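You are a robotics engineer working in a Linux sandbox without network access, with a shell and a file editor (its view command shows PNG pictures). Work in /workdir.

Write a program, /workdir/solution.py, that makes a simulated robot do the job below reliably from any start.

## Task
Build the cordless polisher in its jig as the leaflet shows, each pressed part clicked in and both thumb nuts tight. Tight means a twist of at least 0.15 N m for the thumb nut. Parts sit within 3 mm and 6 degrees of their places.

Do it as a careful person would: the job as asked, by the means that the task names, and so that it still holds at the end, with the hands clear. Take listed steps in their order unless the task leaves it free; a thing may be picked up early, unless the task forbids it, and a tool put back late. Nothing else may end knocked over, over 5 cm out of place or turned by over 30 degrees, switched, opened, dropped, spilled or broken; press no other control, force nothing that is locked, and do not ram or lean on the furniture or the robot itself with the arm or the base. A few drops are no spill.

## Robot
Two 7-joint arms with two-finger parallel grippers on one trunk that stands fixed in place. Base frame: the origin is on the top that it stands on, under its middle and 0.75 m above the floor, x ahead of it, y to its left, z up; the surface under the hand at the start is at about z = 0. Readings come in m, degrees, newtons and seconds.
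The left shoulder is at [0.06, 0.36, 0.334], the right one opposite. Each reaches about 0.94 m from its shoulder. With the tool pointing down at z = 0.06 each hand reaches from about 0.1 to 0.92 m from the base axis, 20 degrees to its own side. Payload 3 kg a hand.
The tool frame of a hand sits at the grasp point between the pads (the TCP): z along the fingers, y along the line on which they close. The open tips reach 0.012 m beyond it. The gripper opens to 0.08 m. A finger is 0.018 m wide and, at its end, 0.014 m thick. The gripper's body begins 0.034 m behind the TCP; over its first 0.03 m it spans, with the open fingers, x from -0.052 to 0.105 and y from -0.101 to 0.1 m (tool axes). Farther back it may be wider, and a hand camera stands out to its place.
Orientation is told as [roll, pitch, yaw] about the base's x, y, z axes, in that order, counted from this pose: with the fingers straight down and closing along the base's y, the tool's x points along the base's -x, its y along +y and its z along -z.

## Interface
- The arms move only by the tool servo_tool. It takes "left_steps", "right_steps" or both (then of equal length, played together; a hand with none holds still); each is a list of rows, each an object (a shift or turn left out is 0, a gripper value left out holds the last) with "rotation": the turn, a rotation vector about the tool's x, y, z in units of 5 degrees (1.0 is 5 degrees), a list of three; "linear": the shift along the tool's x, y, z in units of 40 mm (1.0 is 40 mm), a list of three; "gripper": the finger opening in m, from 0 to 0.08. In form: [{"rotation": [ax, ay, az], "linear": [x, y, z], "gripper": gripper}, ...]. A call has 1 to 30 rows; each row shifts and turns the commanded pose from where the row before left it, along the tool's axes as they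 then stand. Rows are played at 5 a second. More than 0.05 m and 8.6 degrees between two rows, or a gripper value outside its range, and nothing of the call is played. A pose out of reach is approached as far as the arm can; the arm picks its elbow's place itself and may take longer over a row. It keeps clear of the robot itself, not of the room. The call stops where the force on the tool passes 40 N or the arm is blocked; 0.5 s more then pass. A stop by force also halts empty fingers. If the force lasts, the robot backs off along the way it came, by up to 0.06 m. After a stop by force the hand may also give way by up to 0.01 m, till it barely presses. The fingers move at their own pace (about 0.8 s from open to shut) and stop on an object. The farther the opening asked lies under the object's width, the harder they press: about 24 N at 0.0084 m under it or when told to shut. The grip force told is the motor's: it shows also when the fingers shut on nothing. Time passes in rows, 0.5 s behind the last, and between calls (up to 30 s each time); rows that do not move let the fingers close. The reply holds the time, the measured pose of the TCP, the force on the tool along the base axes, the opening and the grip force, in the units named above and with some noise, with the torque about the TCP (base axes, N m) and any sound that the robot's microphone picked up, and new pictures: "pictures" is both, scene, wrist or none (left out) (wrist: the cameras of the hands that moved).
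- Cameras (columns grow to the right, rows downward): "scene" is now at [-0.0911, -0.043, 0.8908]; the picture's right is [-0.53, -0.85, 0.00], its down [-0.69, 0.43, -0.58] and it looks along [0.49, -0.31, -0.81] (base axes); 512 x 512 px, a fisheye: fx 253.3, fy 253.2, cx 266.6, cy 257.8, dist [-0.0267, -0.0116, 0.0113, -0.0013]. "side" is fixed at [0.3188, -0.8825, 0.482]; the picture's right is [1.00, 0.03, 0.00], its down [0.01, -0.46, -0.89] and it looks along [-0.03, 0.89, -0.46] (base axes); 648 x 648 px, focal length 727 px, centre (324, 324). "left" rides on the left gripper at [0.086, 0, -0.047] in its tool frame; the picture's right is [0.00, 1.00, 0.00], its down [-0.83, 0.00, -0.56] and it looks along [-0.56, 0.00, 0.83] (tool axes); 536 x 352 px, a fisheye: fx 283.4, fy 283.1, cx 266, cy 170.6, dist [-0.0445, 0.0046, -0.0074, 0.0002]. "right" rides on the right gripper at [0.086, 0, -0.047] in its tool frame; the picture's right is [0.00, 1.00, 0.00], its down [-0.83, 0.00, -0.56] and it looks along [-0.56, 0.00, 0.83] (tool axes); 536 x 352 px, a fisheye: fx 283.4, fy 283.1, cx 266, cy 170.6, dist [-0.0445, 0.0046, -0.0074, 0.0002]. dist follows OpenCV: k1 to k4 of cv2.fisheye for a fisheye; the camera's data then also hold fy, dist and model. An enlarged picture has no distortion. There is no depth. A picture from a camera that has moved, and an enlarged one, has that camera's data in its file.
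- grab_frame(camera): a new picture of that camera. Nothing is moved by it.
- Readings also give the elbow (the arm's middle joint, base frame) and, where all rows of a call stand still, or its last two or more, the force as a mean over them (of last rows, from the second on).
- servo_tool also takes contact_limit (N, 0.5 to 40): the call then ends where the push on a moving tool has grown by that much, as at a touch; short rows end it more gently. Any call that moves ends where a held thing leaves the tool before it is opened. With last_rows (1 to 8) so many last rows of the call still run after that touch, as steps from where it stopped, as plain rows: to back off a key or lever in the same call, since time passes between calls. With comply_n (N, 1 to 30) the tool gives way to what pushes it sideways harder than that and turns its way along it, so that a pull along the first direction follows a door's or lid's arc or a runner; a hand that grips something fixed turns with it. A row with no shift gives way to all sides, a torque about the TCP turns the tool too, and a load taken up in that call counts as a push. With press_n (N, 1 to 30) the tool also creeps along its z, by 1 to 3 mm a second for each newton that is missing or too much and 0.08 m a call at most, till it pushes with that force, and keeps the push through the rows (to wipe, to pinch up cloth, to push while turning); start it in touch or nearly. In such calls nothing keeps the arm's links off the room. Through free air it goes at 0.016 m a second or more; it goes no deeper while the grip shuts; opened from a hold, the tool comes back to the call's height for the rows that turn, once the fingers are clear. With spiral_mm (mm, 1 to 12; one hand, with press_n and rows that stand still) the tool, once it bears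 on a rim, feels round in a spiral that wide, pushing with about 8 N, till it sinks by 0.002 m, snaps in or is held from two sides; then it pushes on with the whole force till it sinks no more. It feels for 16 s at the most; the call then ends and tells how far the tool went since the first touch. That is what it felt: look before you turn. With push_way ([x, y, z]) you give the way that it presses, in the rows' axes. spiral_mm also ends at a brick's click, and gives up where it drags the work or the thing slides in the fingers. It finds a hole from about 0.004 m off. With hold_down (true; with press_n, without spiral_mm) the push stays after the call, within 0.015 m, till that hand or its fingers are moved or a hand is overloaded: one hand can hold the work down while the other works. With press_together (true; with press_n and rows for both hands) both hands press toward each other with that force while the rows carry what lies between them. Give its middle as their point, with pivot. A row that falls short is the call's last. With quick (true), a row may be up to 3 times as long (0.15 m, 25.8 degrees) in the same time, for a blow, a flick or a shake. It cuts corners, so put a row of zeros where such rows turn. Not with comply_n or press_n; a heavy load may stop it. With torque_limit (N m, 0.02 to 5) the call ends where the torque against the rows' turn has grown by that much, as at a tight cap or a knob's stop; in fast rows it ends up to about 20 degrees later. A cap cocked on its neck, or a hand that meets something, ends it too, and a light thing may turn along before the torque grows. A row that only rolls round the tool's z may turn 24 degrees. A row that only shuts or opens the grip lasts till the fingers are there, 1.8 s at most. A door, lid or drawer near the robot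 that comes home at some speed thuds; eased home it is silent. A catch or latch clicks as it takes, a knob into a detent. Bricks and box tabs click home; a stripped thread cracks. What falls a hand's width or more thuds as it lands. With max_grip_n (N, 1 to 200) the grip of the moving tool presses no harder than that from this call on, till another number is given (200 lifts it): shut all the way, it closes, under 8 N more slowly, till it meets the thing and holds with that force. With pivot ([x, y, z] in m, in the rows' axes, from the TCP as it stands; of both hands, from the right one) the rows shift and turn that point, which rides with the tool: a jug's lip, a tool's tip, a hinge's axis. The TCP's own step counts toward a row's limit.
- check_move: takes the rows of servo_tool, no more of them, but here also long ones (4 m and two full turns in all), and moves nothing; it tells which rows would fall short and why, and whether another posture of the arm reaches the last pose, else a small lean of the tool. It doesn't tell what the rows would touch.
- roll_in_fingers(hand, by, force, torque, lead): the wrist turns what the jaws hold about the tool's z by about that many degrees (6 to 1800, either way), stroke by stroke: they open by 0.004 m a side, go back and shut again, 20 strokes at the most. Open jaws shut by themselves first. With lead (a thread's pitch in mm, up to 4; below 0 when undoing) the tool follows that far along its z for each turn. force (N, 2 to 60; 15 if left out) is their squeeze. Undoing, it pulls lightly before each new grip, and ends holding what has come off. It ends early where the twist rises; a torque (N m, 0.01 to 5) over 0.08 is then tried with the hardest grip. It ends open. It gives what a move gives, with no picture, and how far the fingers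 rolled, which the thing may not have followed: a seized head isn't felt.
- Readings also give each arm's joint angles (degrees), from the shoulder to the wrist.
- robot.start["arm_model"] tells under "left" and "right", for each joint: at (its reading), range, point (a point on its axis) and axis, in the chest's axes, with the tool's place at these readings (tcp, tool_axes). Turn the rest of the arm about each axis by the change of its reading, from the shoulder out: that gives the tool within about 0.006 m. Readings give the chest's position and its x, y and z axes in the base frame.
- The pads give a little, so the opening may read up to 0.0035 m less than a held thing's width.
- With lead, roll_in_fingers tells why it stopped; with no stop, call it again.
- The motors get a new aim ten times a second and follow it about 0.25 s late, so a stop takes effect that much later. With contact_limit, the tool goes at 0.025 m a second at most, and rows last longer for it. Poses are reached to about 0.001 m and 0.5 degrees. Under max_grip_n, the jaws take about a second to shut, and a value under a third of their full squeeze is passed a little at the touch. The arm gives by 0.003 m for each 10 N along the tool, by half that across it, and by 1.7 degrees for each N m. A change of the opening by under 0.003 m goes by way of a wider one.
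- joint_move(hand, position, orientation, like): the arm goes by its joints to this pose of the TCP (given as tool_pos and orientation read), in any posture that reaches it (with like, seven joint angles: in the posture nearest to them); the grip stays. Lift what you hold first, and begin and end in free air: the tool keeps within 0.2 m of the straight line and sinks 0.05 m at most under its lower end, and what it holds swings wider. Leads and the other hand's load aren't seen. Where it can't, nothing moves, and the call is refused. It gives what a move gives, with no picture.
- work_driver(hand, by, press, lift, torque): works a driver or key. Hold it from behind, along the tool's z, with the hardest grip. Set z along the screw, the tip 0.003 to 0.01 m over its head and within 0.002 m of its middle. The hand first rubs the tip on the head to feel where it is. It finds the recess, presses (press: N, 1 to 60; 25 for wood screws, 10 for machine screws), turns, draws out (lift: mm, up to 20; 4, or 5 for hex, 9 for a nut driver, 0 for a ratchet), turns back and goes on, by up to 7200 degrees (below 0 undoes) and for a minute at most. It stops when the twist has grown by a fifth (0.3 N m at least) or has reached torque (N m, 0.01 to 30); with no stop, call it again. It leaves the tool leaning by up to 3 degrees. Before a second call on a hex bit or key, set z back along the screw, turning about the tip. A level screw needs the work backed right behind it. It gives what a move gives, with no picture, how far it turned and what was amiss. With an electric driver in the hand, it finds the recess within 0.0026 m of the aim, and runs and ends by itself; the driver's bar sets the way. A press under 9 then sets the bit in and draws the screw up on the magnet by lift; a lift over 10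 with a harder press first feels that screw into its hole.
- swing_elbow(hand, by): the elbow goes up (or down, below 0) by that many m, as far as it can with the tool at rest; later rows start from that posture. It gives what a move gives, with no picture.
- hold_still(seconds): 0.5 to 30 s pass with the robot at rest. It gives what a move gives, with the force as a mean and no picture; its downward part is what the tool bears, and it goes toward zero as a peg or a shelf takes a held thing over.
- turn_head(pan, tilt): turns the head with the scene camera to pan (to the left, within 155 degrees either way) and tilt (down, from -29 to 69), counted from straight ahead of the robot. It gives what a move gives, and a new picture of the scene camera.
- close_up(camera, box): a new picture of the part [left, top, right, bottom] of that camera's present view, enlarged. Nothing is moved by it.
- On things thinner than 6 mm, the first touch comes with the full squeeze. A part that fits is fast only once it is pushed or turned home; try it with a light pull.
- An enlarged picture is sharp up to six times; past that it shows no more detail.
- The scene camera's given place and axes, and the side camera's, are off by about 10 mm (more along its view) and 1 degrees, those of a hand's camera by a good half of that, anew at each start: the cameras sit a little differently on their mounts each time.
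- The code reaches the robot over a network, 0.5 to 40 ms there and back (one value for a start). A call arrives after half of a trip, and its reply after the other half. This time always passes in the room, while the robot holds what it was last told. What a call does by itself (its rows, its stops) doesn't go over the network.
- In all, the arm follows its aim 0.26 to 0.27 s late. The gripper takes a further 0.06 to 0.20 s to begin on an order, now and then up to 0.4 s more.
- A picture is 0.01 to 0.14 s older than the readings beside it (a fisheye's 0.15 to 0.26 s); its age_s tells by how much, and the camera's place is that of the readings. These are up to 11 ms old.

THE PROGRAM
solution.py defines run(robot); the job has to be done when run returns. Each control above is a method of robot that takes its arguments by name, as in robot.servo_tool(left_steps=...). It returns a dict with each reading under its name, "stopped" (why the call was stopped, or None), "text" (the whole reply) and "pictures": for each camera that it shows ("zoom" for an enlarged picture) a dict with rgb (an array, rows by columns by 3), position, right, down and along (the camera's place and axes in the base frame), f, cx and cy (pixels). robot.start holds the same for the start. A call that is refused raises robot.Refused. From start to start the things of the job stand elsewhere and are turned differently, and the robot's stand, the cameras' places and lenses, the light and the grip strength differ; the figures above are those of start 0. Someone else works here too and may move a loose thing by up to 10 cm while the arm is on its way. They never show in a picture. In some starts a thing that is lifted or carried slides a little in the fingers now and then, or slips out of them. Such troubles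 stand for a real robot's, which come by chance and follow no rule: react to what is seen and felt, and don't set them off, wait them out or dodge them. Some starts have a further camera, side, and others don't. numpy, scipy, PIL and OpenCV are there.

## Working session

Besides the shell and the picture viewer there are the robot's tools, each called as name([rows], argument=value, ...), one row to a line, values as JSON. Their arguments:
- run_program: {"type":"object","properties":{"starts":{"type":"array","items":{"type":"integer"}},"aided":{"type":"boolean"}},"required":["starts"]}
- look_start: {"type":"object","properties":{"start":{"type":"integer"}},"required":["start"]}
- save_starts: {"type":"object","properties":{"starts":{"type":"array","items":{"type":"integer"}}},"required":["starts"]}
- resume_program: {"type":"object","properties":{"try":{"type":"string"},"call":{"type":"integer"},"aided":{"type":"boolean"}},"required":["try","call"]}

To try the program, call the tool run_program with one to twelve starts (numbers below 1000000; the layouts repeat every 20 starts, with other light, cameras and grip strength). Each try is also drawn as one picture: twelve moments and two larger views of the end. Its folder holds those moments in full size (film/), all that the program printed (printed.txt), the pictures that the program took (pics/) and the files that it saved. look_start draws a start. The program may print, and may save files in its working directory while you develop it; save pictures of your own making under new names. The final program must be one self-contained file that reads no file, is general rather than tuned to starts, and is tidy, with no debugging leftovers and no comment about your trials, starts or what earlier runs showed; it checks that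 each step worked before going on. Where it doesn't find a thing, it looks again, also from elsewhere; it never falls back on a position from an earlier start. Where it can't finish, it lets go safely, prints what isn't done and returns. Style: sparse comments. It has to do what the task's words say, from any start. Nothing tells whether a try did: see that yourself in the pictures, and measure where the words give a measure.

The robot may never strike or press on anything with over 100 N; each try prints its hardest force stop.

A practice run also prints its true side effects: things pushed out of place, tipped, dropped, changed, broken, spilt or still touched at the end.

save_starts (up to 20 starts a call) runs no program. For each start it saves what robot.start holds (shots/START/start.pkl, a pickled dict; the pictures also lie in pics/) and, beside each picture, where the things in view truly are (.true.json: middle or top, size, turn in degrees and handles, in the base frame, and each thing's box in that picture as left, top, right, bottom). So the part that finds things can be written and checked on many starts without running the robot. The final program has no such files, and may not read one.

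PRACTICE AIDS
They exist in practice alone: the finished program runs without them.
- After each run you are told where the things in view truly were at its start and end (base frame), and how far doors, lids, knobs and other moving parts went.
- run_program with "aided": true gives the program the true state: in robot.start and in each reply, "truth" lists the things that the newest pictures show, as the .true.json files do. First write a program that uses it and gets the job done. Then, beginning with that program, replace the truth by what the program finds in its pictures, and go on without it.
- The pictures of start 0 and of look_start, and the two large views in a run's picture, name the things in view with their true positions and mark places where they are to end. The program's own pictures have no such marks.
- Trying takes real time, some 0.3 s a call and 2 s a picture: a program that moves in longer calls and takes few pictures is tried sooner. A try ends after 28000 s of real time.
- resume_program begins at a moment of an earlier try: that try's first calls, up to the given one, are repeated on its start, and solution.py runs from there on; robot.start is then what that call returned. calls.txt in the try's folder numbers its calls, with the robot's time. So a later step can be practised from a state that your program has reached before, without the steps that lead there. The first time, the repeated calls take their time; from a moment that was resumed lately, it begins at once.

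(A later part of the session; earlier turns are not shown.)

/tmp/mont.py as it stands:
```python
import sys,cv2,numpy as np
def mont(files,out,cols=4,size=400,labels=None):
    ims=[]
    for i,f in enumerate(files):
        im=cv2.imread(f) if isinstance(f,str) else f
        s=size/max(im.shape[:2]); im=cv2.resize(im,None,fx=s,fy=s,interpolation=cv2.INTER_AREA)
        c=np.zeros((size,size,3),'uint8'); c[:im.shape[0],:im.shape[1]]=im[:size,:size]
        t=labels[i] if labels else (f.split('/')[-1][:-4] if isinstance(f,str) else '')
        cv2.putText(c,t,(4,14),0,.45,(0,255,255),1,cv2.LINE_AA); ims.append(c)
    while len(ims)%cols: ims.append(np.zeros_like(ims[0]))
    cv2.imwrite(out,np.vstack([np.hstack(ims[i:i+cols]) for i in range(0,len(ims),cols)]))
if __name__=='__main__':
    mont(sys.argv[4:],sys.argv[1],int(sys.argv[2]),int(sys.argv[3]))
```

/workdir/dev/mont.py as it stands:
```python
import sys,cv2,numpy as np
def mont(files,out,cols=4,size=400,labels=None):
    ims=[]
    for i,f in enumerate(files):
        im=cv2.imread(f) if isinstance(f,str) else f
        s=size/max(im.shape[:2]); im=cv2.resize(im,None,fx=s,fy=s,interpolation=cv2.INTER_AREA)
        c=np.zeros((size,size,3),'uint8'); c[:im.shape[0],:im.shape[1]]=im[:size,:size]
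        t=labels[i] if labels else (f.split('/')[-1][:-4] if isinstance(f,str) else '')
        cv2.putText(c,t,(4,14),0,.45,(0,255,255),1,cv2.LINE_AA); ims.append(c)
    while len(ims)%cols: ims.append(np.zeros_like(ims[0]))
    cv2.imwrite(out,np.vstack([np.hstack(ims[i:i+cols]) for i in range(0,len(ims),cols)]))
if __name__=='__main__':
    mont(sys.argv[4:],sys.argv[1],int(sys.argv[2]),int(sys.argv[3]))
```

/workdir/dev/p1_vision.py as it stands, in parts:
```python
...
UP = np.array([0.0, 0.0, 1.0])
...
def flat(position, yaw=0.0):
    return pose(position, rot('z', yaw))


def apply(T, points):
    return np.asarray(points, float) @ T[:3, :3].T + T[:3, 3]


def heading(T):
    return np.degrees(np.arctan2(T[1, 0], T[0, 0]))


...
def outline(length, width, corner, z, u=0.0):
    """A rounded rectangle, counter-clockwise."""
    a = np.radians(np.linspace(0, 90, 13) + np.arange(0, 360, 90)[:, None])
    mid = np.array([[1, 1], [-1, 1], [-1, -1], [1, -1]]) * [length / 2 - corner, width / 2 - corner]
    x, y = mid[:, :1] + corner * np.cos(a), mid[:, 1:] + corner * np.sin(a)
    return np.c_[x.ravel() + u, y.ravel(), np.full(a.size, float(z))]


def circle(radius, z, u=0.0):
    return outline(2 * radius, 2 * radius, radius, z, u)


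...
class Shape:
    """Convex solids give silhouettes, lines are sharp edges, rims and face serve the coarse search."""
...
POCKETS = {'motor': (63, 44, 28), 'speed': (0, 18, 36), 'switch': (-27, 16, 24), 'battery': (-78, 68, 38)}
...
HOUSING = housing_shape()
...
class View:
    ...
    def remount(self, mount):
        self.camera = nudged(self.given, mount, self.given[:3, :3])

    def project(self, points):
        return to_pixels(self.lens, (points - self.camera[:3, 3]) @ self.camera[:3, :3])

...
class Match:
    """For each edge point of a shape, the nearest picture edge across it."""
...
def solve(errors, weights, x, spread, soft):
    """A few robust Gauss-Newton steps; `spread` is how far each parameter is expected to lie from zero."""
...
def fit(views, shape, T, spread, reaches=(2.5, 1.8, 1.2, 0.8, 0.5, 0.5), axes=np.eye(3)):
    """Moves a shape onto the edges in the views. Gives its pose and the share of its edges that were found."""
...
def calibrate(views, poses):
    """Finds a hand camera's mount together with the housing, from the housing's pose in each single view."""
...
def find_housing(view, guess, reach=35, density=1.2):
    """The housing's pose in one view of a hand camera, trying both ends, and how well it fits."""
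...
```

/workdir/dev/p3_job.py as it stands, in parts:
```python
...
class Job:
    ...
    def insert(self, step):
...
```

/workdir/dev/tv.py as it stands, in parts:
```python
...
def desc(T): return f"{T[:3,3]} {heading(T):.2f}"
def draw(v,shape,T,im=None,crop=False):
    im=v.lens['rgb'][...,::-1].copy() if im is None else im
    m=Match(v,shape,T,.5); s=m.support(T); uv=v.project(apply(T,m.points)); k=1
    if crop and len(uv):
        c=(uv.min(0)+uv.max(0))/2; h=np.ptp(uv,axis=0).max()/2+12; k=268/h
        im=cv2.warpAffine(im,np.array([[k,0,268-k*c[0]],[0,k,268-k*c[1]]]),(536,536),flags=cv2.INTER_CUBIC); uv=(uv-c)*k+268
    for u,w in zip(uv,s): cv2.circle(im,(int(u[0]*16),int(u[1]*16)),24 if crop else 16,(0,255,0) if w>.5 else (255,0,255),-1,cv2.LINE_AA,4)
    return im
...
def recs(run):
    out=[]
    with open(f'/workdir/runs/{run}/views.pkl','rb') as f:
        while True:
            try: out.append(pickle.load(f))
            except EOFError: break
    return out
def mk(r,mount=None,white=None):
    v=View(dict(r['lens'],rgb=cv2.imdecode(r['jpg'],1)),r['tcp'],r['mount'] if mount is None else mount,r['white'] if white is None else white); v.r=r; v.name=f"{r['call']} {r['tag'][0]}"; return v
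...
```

View /tmp/a.png

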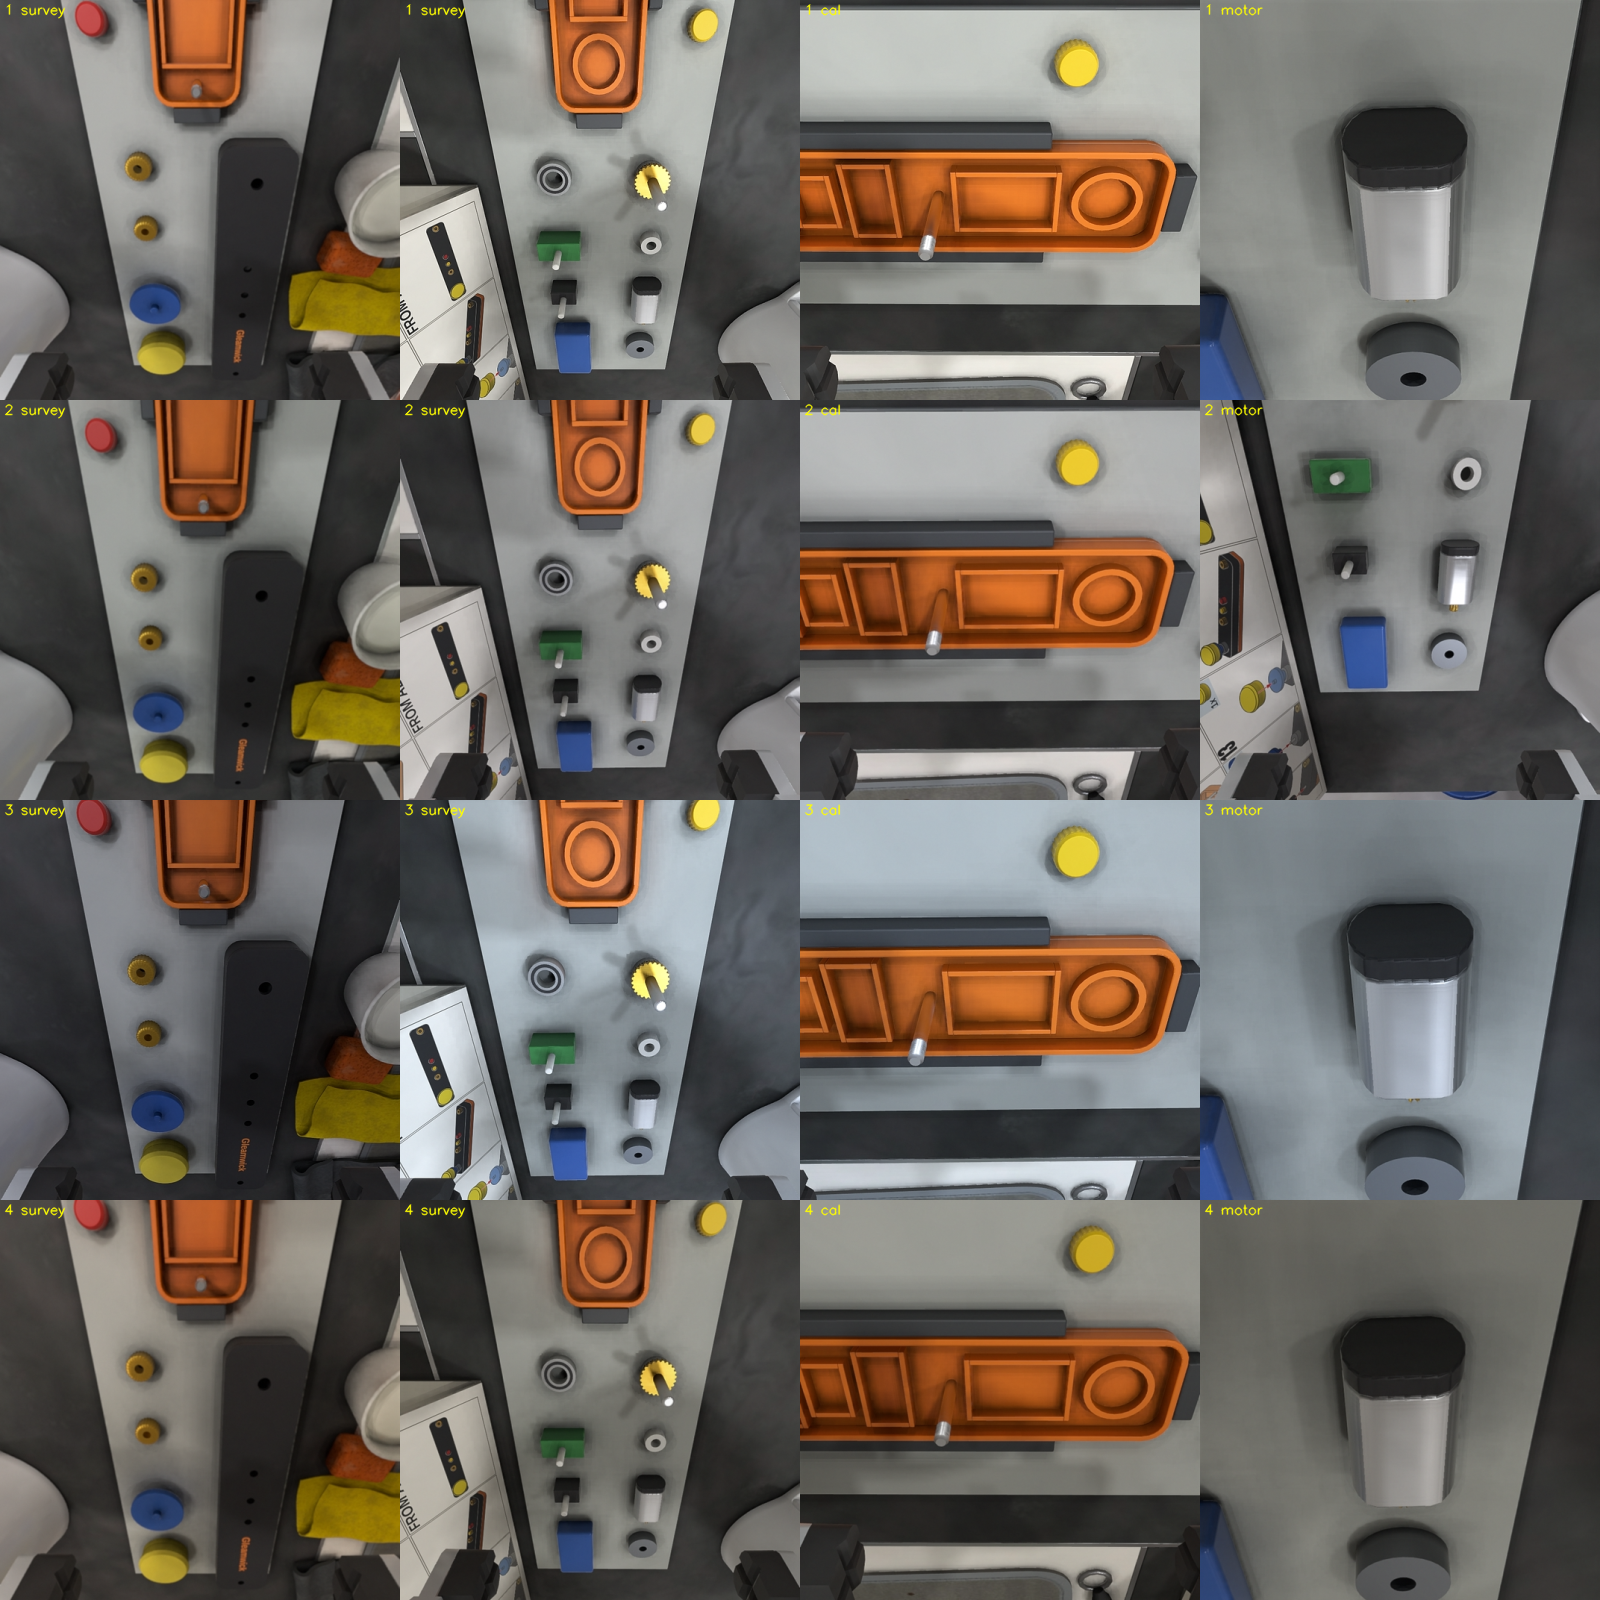

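```bash
cd /workdir; python - <<'E'
import sys; sys.path.insert(0,'/workdir/dev'); from ed import Ed
e=Ed('p1_vision.py')
e.r('''def calibrate(views, poses):
    """Finds a hand camera's mount together with the housing, from the housing's pose in each single view."""
    T = flat(np.mean([p[:3, 3] for p in poses], 0), heading(poses[0]))
    x, spread = np.zeros(12), [6, 6, 6, 0.8, 0.8, 0.8, 50, 50, 8, 0, 0, 20]
''','''def calibrate(views, poses, z=None):
    """Finds a hand camera's mount together with the housing, from the housing's pose in each single view."""
    T = flat(np.mean([p[:3, 3] for p in poses], 0), heading(poses[0]))
    T[2, 3] = T[2, 3] if z is None else z
    x, spread = np.zeros(12), [6, 6, 6, 0.8, 0.8, 0.8, 50, 50, 8 * (z is None), 0, 0, 20]
    for view in views:
        view.remount(x[:6])
''')
e.w()
E
cat > /tmp/t4.py <<'E'
import sys; sys.path.insert(0,'/workdir/dev')
from tv import *
import p1_vision as pv
out={}
for s in (1,2,3,4):
    R=recs(f'021_start{s}')
    for h in ('left','right'):
        V=[mk(r,np.zeros(6)) for r in R if r['tag'][0]=='cal' and r['hand']==h]
        P=[find_housing(v,flat([272,-30,5],90))[0] for v in V]
        m,T,q=calibrate(V,P,6); print(s,h,m,desc(T),np.array(q),[desc(fit([v],HOUSING,T,[2,2,0,0,0,1],(.8,.5,.5))[0]) for v in V] if s==4 else '')
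        out[s,h]=(m,T,V)
pickle.dump({k:v[:2] for k,v in out.items()},open('/tmp/cal4.pkl','wb'))
# residual per line
names=['out','in','c16','c13']+[f'{k}_{w}' for k in POCKETS for w in 'oi']
L=[outline(274,56,14,13),outline(268,50,11,13)[::-1],circle(16.5,10,110),circle(13.25,10,110)[::-1]]
for u,l,w in POCKETS.values(): L+=[outline(l+5.7,w+5.7,.1,11,u),outline(l+.85,w+.85,.1,11,u)[::-1]]
for n,l in zip(names,L):
    sh=Shape(lines=[l],tint=HOUSING.tint); A=[];b=[];W=[]
    for m,T,V in out.values():
        for v in V:
            M=Match(v,sh,T,.8)
            if not len(M.points): continue
            idx=[np.argmin(np.linalg.norm(sh.lines[:,:3]-p,axis=1)) for p in M.points]; t=sh.lines[idx,3:]; nrm=np.c_[t[:,1],-t[:,0],0*t[:,0]]
            f=lambda d:((v.project(apply(T,M.points+d))-M.target)*M.normal).sum(1); e=f(0)
            A.append(np.stack([(f(d*.1)-e)/.1 for d in (nrm*[1,0,0],nrm*[0,1,0],np.array([1,0,0]),UP)],1)); b.append(-e); W.append(M.weight)
    A=np.vstack(A);b=np.concatenate(b);W=np.concatenate(W);x=np.zeros(4)
    for i in range(10):
        w=W/(1+((A@x-b)/.6)**2); x=np.linalg.solve(A.T@(A*w[:,None]),A.T@(w*b))
    print(n,'du,dv,u,z',x,'inl',round(float((W*(abs(A@x-b)<1)).mean()),2))
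m,T,V=out[4,'right']
mont([draw(v,HOUSING,T) for v in V],'/tmp/a.png',2,700,['']*4)
E
python /tmp/t4.py
```

```text
1 left [ 3.44 -0.29 -3.89 -0.59 -0.09  0.08] [272.04 -29.96   6.  ] 90.17 [0.83 0.75 0.8  0.9 ] 
1 right [ 2.23 -2.76 -5.46 -0.04 -0.38  0.28] [271.94 -30.08   6.  ] 89.93 [0.8  0.8  0.66 0.88] 
2 left [-2.73 -3.04 -6.95  0.18 -0.06 -0.18] [271.74 -29.69   6.  ] 89.99 [0.87 0.74 0.74 0.83] 
2 right [-1.89  0.44 -9.34  0.44  0.36  0.5 ] [271.76 -29.62   6.  ] 90.00 [0.81 0.75 0.72 0.9 ] 
3 left [-2.69 -1.09  2.76 -0.01  0.14 -0.11] [272.09 -30.15   6.  ] 90.02 [0.82 0.74 0.78 0.88] 
3 right [ 2.74 -2.83  6.35 -0.22  0.05  0.3 ] [271.91 -29.98   6.  ] 90.03 [0.86 0.82 0.76 0.92] 
4 left [-1.12  2.88  2.7   0.35 -0.52  0.12] [271.97 -29.92   6.  ] 89.91 [0.78 0.67 0.75 0.86] ['[272.17 -29.96   6.  ] 89.76', '[271.99 -29.91   6.  ] 89.92', '[271.9 -29.9   6. ] 89.96', '[271.99 -29.92   6.  ] 89.95']
4 right [-4.85  3.4  -4.18  0.4  -0.1  -0.21] [271.09 -29.17   6.  ] 90.03 [0.63 0.73 0.72 0.64] ['[271.06 -29.05   6.  ] 90.03', '[271.08 -28.93   6.  ] 90.02', '[271.18 -29.24   6.  ] 90.05', '[271.05 -29.55   6.  ] 90.07']
out du,dv,u,z [ 0.22  0.19 -0.02 -0.07] inl 0.87
in du,dv,u,z [ 0.24  0.25 -0.07 -0.3 ] inl 0.56
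c16 du,dv,u,z [-0.01  0.04 -0.06  0.1 ] inl 0.9
c13 du,dv,u,z [ 0.    0.08 -0.07  0.03] inl 0.78
motor_o du,dv,u,z [-0.02 -0.   -0.01 -0.  ] inl 0.9
motor_i du,dv,u,z [ 0.14  0.09 -0.07 -0.25] inl 0.79
speed_o du,dv,u,z [ 0.02  0.01  0.01 -0.07] inl 0.91
speed_i du,dv,u,z [ 0.02  0.12  0.01 -0.15] inl 0.82
switch_o du,dv,u,z [ 0.04  0.03  0.02 -0.07] inl 0.84
switch_i du,dv,u,z [ 0.    0.1   0.02 -0.23] inl 0.81
battery_o du,dv,u,z [-0.01 -0.01  0.02  0.04] inl 0.91
battery_i du,dv,u,z [ 0.02  0.07 -0.01 -0.16] inl 0.78
```

View /tmp/a.png

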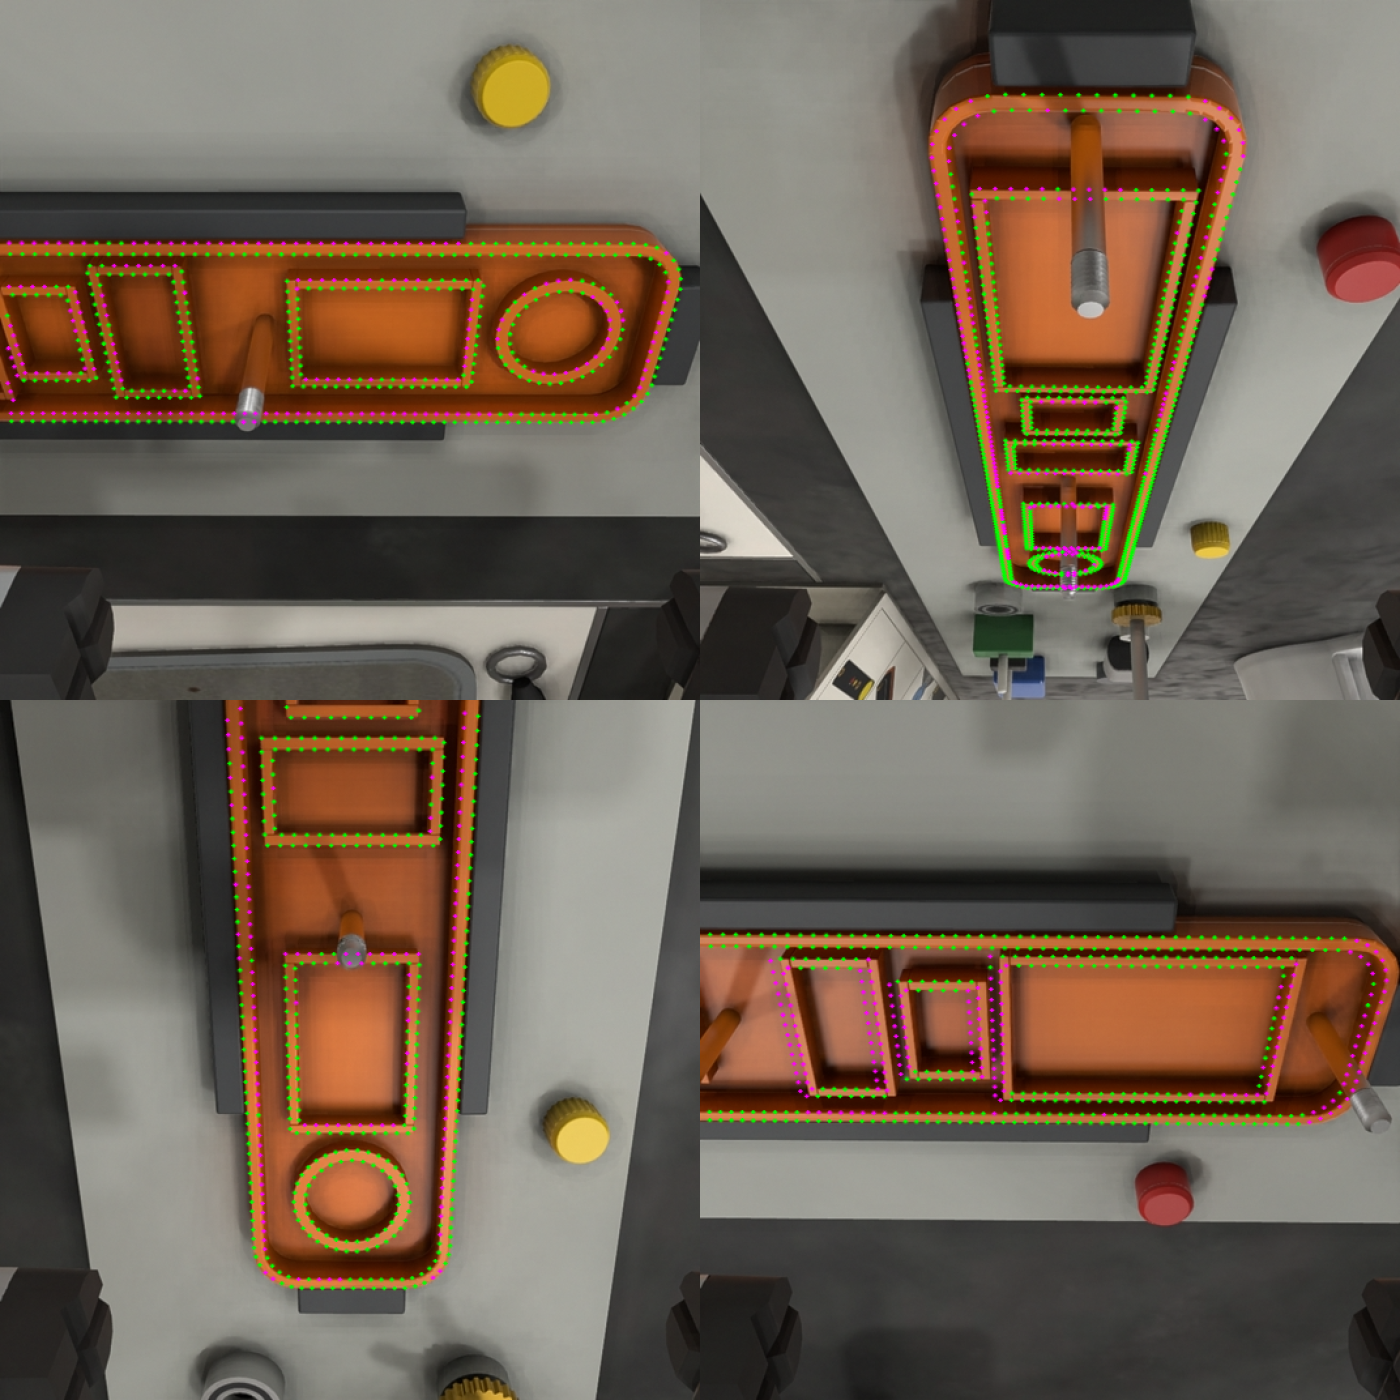

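```bash
cd /workdir; ls; ls dev; wc -l dev/*.py; cat dev/p0_dev.py; cat dev/build.py; cat dev/ed.py; cat dev/tv.py
```

```text
dev
pics
runs
shots
solution.py
start0
ba.py
base.py
build.py
ed.py
head_old.py
kin.py
mech.py
mont.py
p0_dev.py
p1_vision.py
p2_arm.py
p3_job.py
sol.py
tv.py
    52 dev/ba.py
    66 dev/base.py
    24 dev/build.py
     8 dev/ed.py
    93 dev/head_old.py
    31 dev/kin.py
    74 dev/mech.py
    13 dev/mont.py
    45 dev/p0_dev.py
   462 dev/p1_vision.py
   184 dev/p2_arm.py
   501 dev/p3_job.py
  1189 dev/sol.py
    28 dev/tv.py
  2770 total

import pickle, base64, time as _time
np.set_printoptions(suppress=True, precision=2, linewidth=220)
class DEV:
    count = 0; t = 0; label = None; things = None; state = None; n = 0
    @classmethod
    def note(c, link, control, args, reply):
        c.t = reply.get('t', c.t)
        if reply.get('truth'): c.things = reply['truth']
        s = reply.get('stopped')
        if s and 'as much as was asked' not in s and 'torque' not in s: log('   STOP', control, s[:260])
    @classmethod
    def keep(c, arm, view):
        lens = {k: v for k, v in view.lens.items() if k != 'rgb'}
        with open('views.pkl', 'ab') as f:
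            pickle.dump(dict(call=c.count, tag=c.label, hand=arm.hand, lens=lens, tcp=arm.tool[:3, 3], mount=arm.mount, white=arm.white, housing=arm.housing, gap=arm.gap, truth=c.things, jpg=cv2.imencode('.png', view.lens['rgb'])[1]), f)
    @classmethod
    def truth(c, step, T):
        th = c.things
        while isinstance(th, dict): th = th.get('things') or next(iter(th.values()), None)
        if not th: return ''
        th = [t for t in th if t['name'] in step.name]
        if not th: return ''
        mid = apply(T, [5 * (step.kind == 'motor'), 0, step.height / 2])
        t = min(th, key=lambda t: np.linalg.norm(np.array(t['centre']) * 1000 - mid))
        return f"TRUE-off {np.array(t['centre']) * 1000 - mid} yaw {t.get('yaw')} tilt {t.get('tilt')}"
    @classmethod
    def save(c, job, step):
        log('==', step.name, 'call', c.count)
        if step is STEPS[0] or step.kind == 'lid':
            log('   seen', {k: [(round(m, 2), T[:2, 3].round().astype(int).tolist()) for m, T in v] for k, v in job.sightings.items()})
        with open('states.pkl', 'ab') as f:
            pickle.dump((c.count, dict(arms=[(a.mount, a.white, a.housing) for a in job.arms], arm=job.arms.index(job.arm), done=len(job.done), snaps=job.link.snaps, pops=job.link.pops, count=c.count,
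                  rest={k: v for k, v in vars(job).items() if k not in ('link', 'arms', 'arm', 'done')})), f)
    @classmethod
    def restore(c, job):
        if not c.state: return False
        s = pickle.loads(base64.b64decode(c.state))
        for a, (m, w, h), lens in zip(job.arms, s['arms'], s['lenses']): a.mount, a.white, a.housing, a.lens = m, w, h, dict(lens, rgb=np.zeros((352, 536, 1)))
        job.arm = job.arms[s['arm']]; job.done = STEPS[:s['done']]; job.link.snaps, job.link.pops, c.count = s['snaps'], s['pops'], s['count']
        vars(job).update(s['rest'])
        return True
def log(*a): print(f'{DEV.t:4.0f}', *a, flush=True)
def tag(*a): DEV.label = a
def desc(T): return f"{T[:3,3]} {heading(T):.2f}"
"""build.py dev|final [run_dir step_index]"""
import sys,re,pickle,base64,json
D='/workdir/dev/'
src=''.join(open(D+f).read() for f in ('p1_vision.py','p2_arm.py','p3_job.py'))
if sys.argv[1]=='final':
    src=''.join(l for l in src.splitlines(True) if '#DEV' not in l).replace('          self.begin()','        self.begin()')
else:
    src+=open(D+'p0_dev.py').read()
    if len(sys.argv)>2:
        run=sys.argv[2]; S=[]
        with open(run+'/states.pkl','rb') as f:
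            while True:
                try: S.append(pickle.load(f))
                except EOFError: break
        call,s=[x for x in S if x[1]['done']==int(sys.argv[3])][0]
        import glob
        st=run.split('_start')[1].strip('/'); first=sorted(glob.glob(f'/workdir/runs/*_start{st}/pics/000_left.json'))[-1]
        s['lenses']=[json.load(open(first.replace('left',h))) for h in ('left','right')]
        src+=f'DEV.state = {base64.b64encode(pickle.dumps(s))!r}\n'
        src=src.replace("link.robot.start['pictures'][hand]","None")
        print('resume at call',call)
open('/workdir/solution.py','w').write(src)
open('/workdir/dev/sol.py','w').write(src)
compile(src,'solution.py','exec')
class Ed:
    def __init__(s,f): s.p='/workdir/dev/'+f; s.s=open(s.p).read()
    def r(s,a,b,n=1):
        assert s.s.count(a)>=1,('missing',a[:80]); assert n==0 or s.s.count(a)==n,('count',s.s.count(a),a[:80])
        s.s=s.s.replace(a,b); return s
    def between(s,a,b,new):
        i=s.s.index(a); j=s.s.index(b,i+1); s.s=s.s[:i]+new+s.s[j:]; return s
    def w(s): open(s.p,'w').write(s.s)
import sys,glob,pickle,time; sys.path.insert(0,'/workdir/dev')
from p1_vision import *
from mont import mont
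np.set_printoptions(suppress=True,precision=2,linewidth=200)
def ld(f,mount=np.zeros(6),white=None):
    p=pickle.load(open(f,'rb')); t=p.get('tcp'); 
    if t is not None and abs(t).max()<5: t=t*1000
    v=View(p,t,mount,white); v.name=f.split('/')[-1][:-4]; return v
def desc(T): return f"{T[:3,3]} {heading(T):.2f}"
def draw(v,shape,T,im=None,crop=False):
    im=v.lens['rgb'][...,::-1].copy() if im is None else im
    m=Match(v,shape,T,.5); s=m.support(T); uv=v.project(apply(T,m.points)); k=1
    if crop and len(uv):
        c=(uv.min(0)+uv.max(0))/2; h=np.ptp(uv,axis=0).max()/2+12; k=268/h
        im=cv2.warpAffine(im,np.array([[k,0,268-k*c[0]],[0,k,268-k*c[1]]]),(536,536),flags=cv2.INTER_CUBIC); uv=(uv-c)*k+268
    for u,w in zip(uv,s): cv2.circle(im,(int(u[0]*16),int(u[1]*16)),24 if crop else 16,(0,255,0) if w>.5 else (255,0,255),-1,cv2.LINE_AA,4)
    return im
TRUE=dict(bearing=(307,155),spindle=(232,155),bush=(227,215),motor=(227,280),ring=(227,355),speed=(307,215),switch=(307,270),battery=(302,355),wheel=(209,60),button=(209,-120),nut=(227,-210),nut2=(227,-265),plate=(230,-345),pad=(230,-430),lid=(316,-327))
def recs(run):
    out=[]
    with open(f'/workdir/runs/{run}/views.pkl','rb') as f:
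        while True:
            try: out.append(pickle.load(f))
            except EOFError: break
    return out
def mk(r,mount=None,white=None):
    v=View(dict(r['lens'],rgb=cv2.imdecode(r['jpg'],1)),r['tcp'],r['mount'] if mount is None else mount,r['white'] if white is None else white); v.r=r; v.name=f"{r['call']} {r['tag'][0]}"; return v
def bgr(v): return v.lens['rgb'][...,::-1].copy()
```

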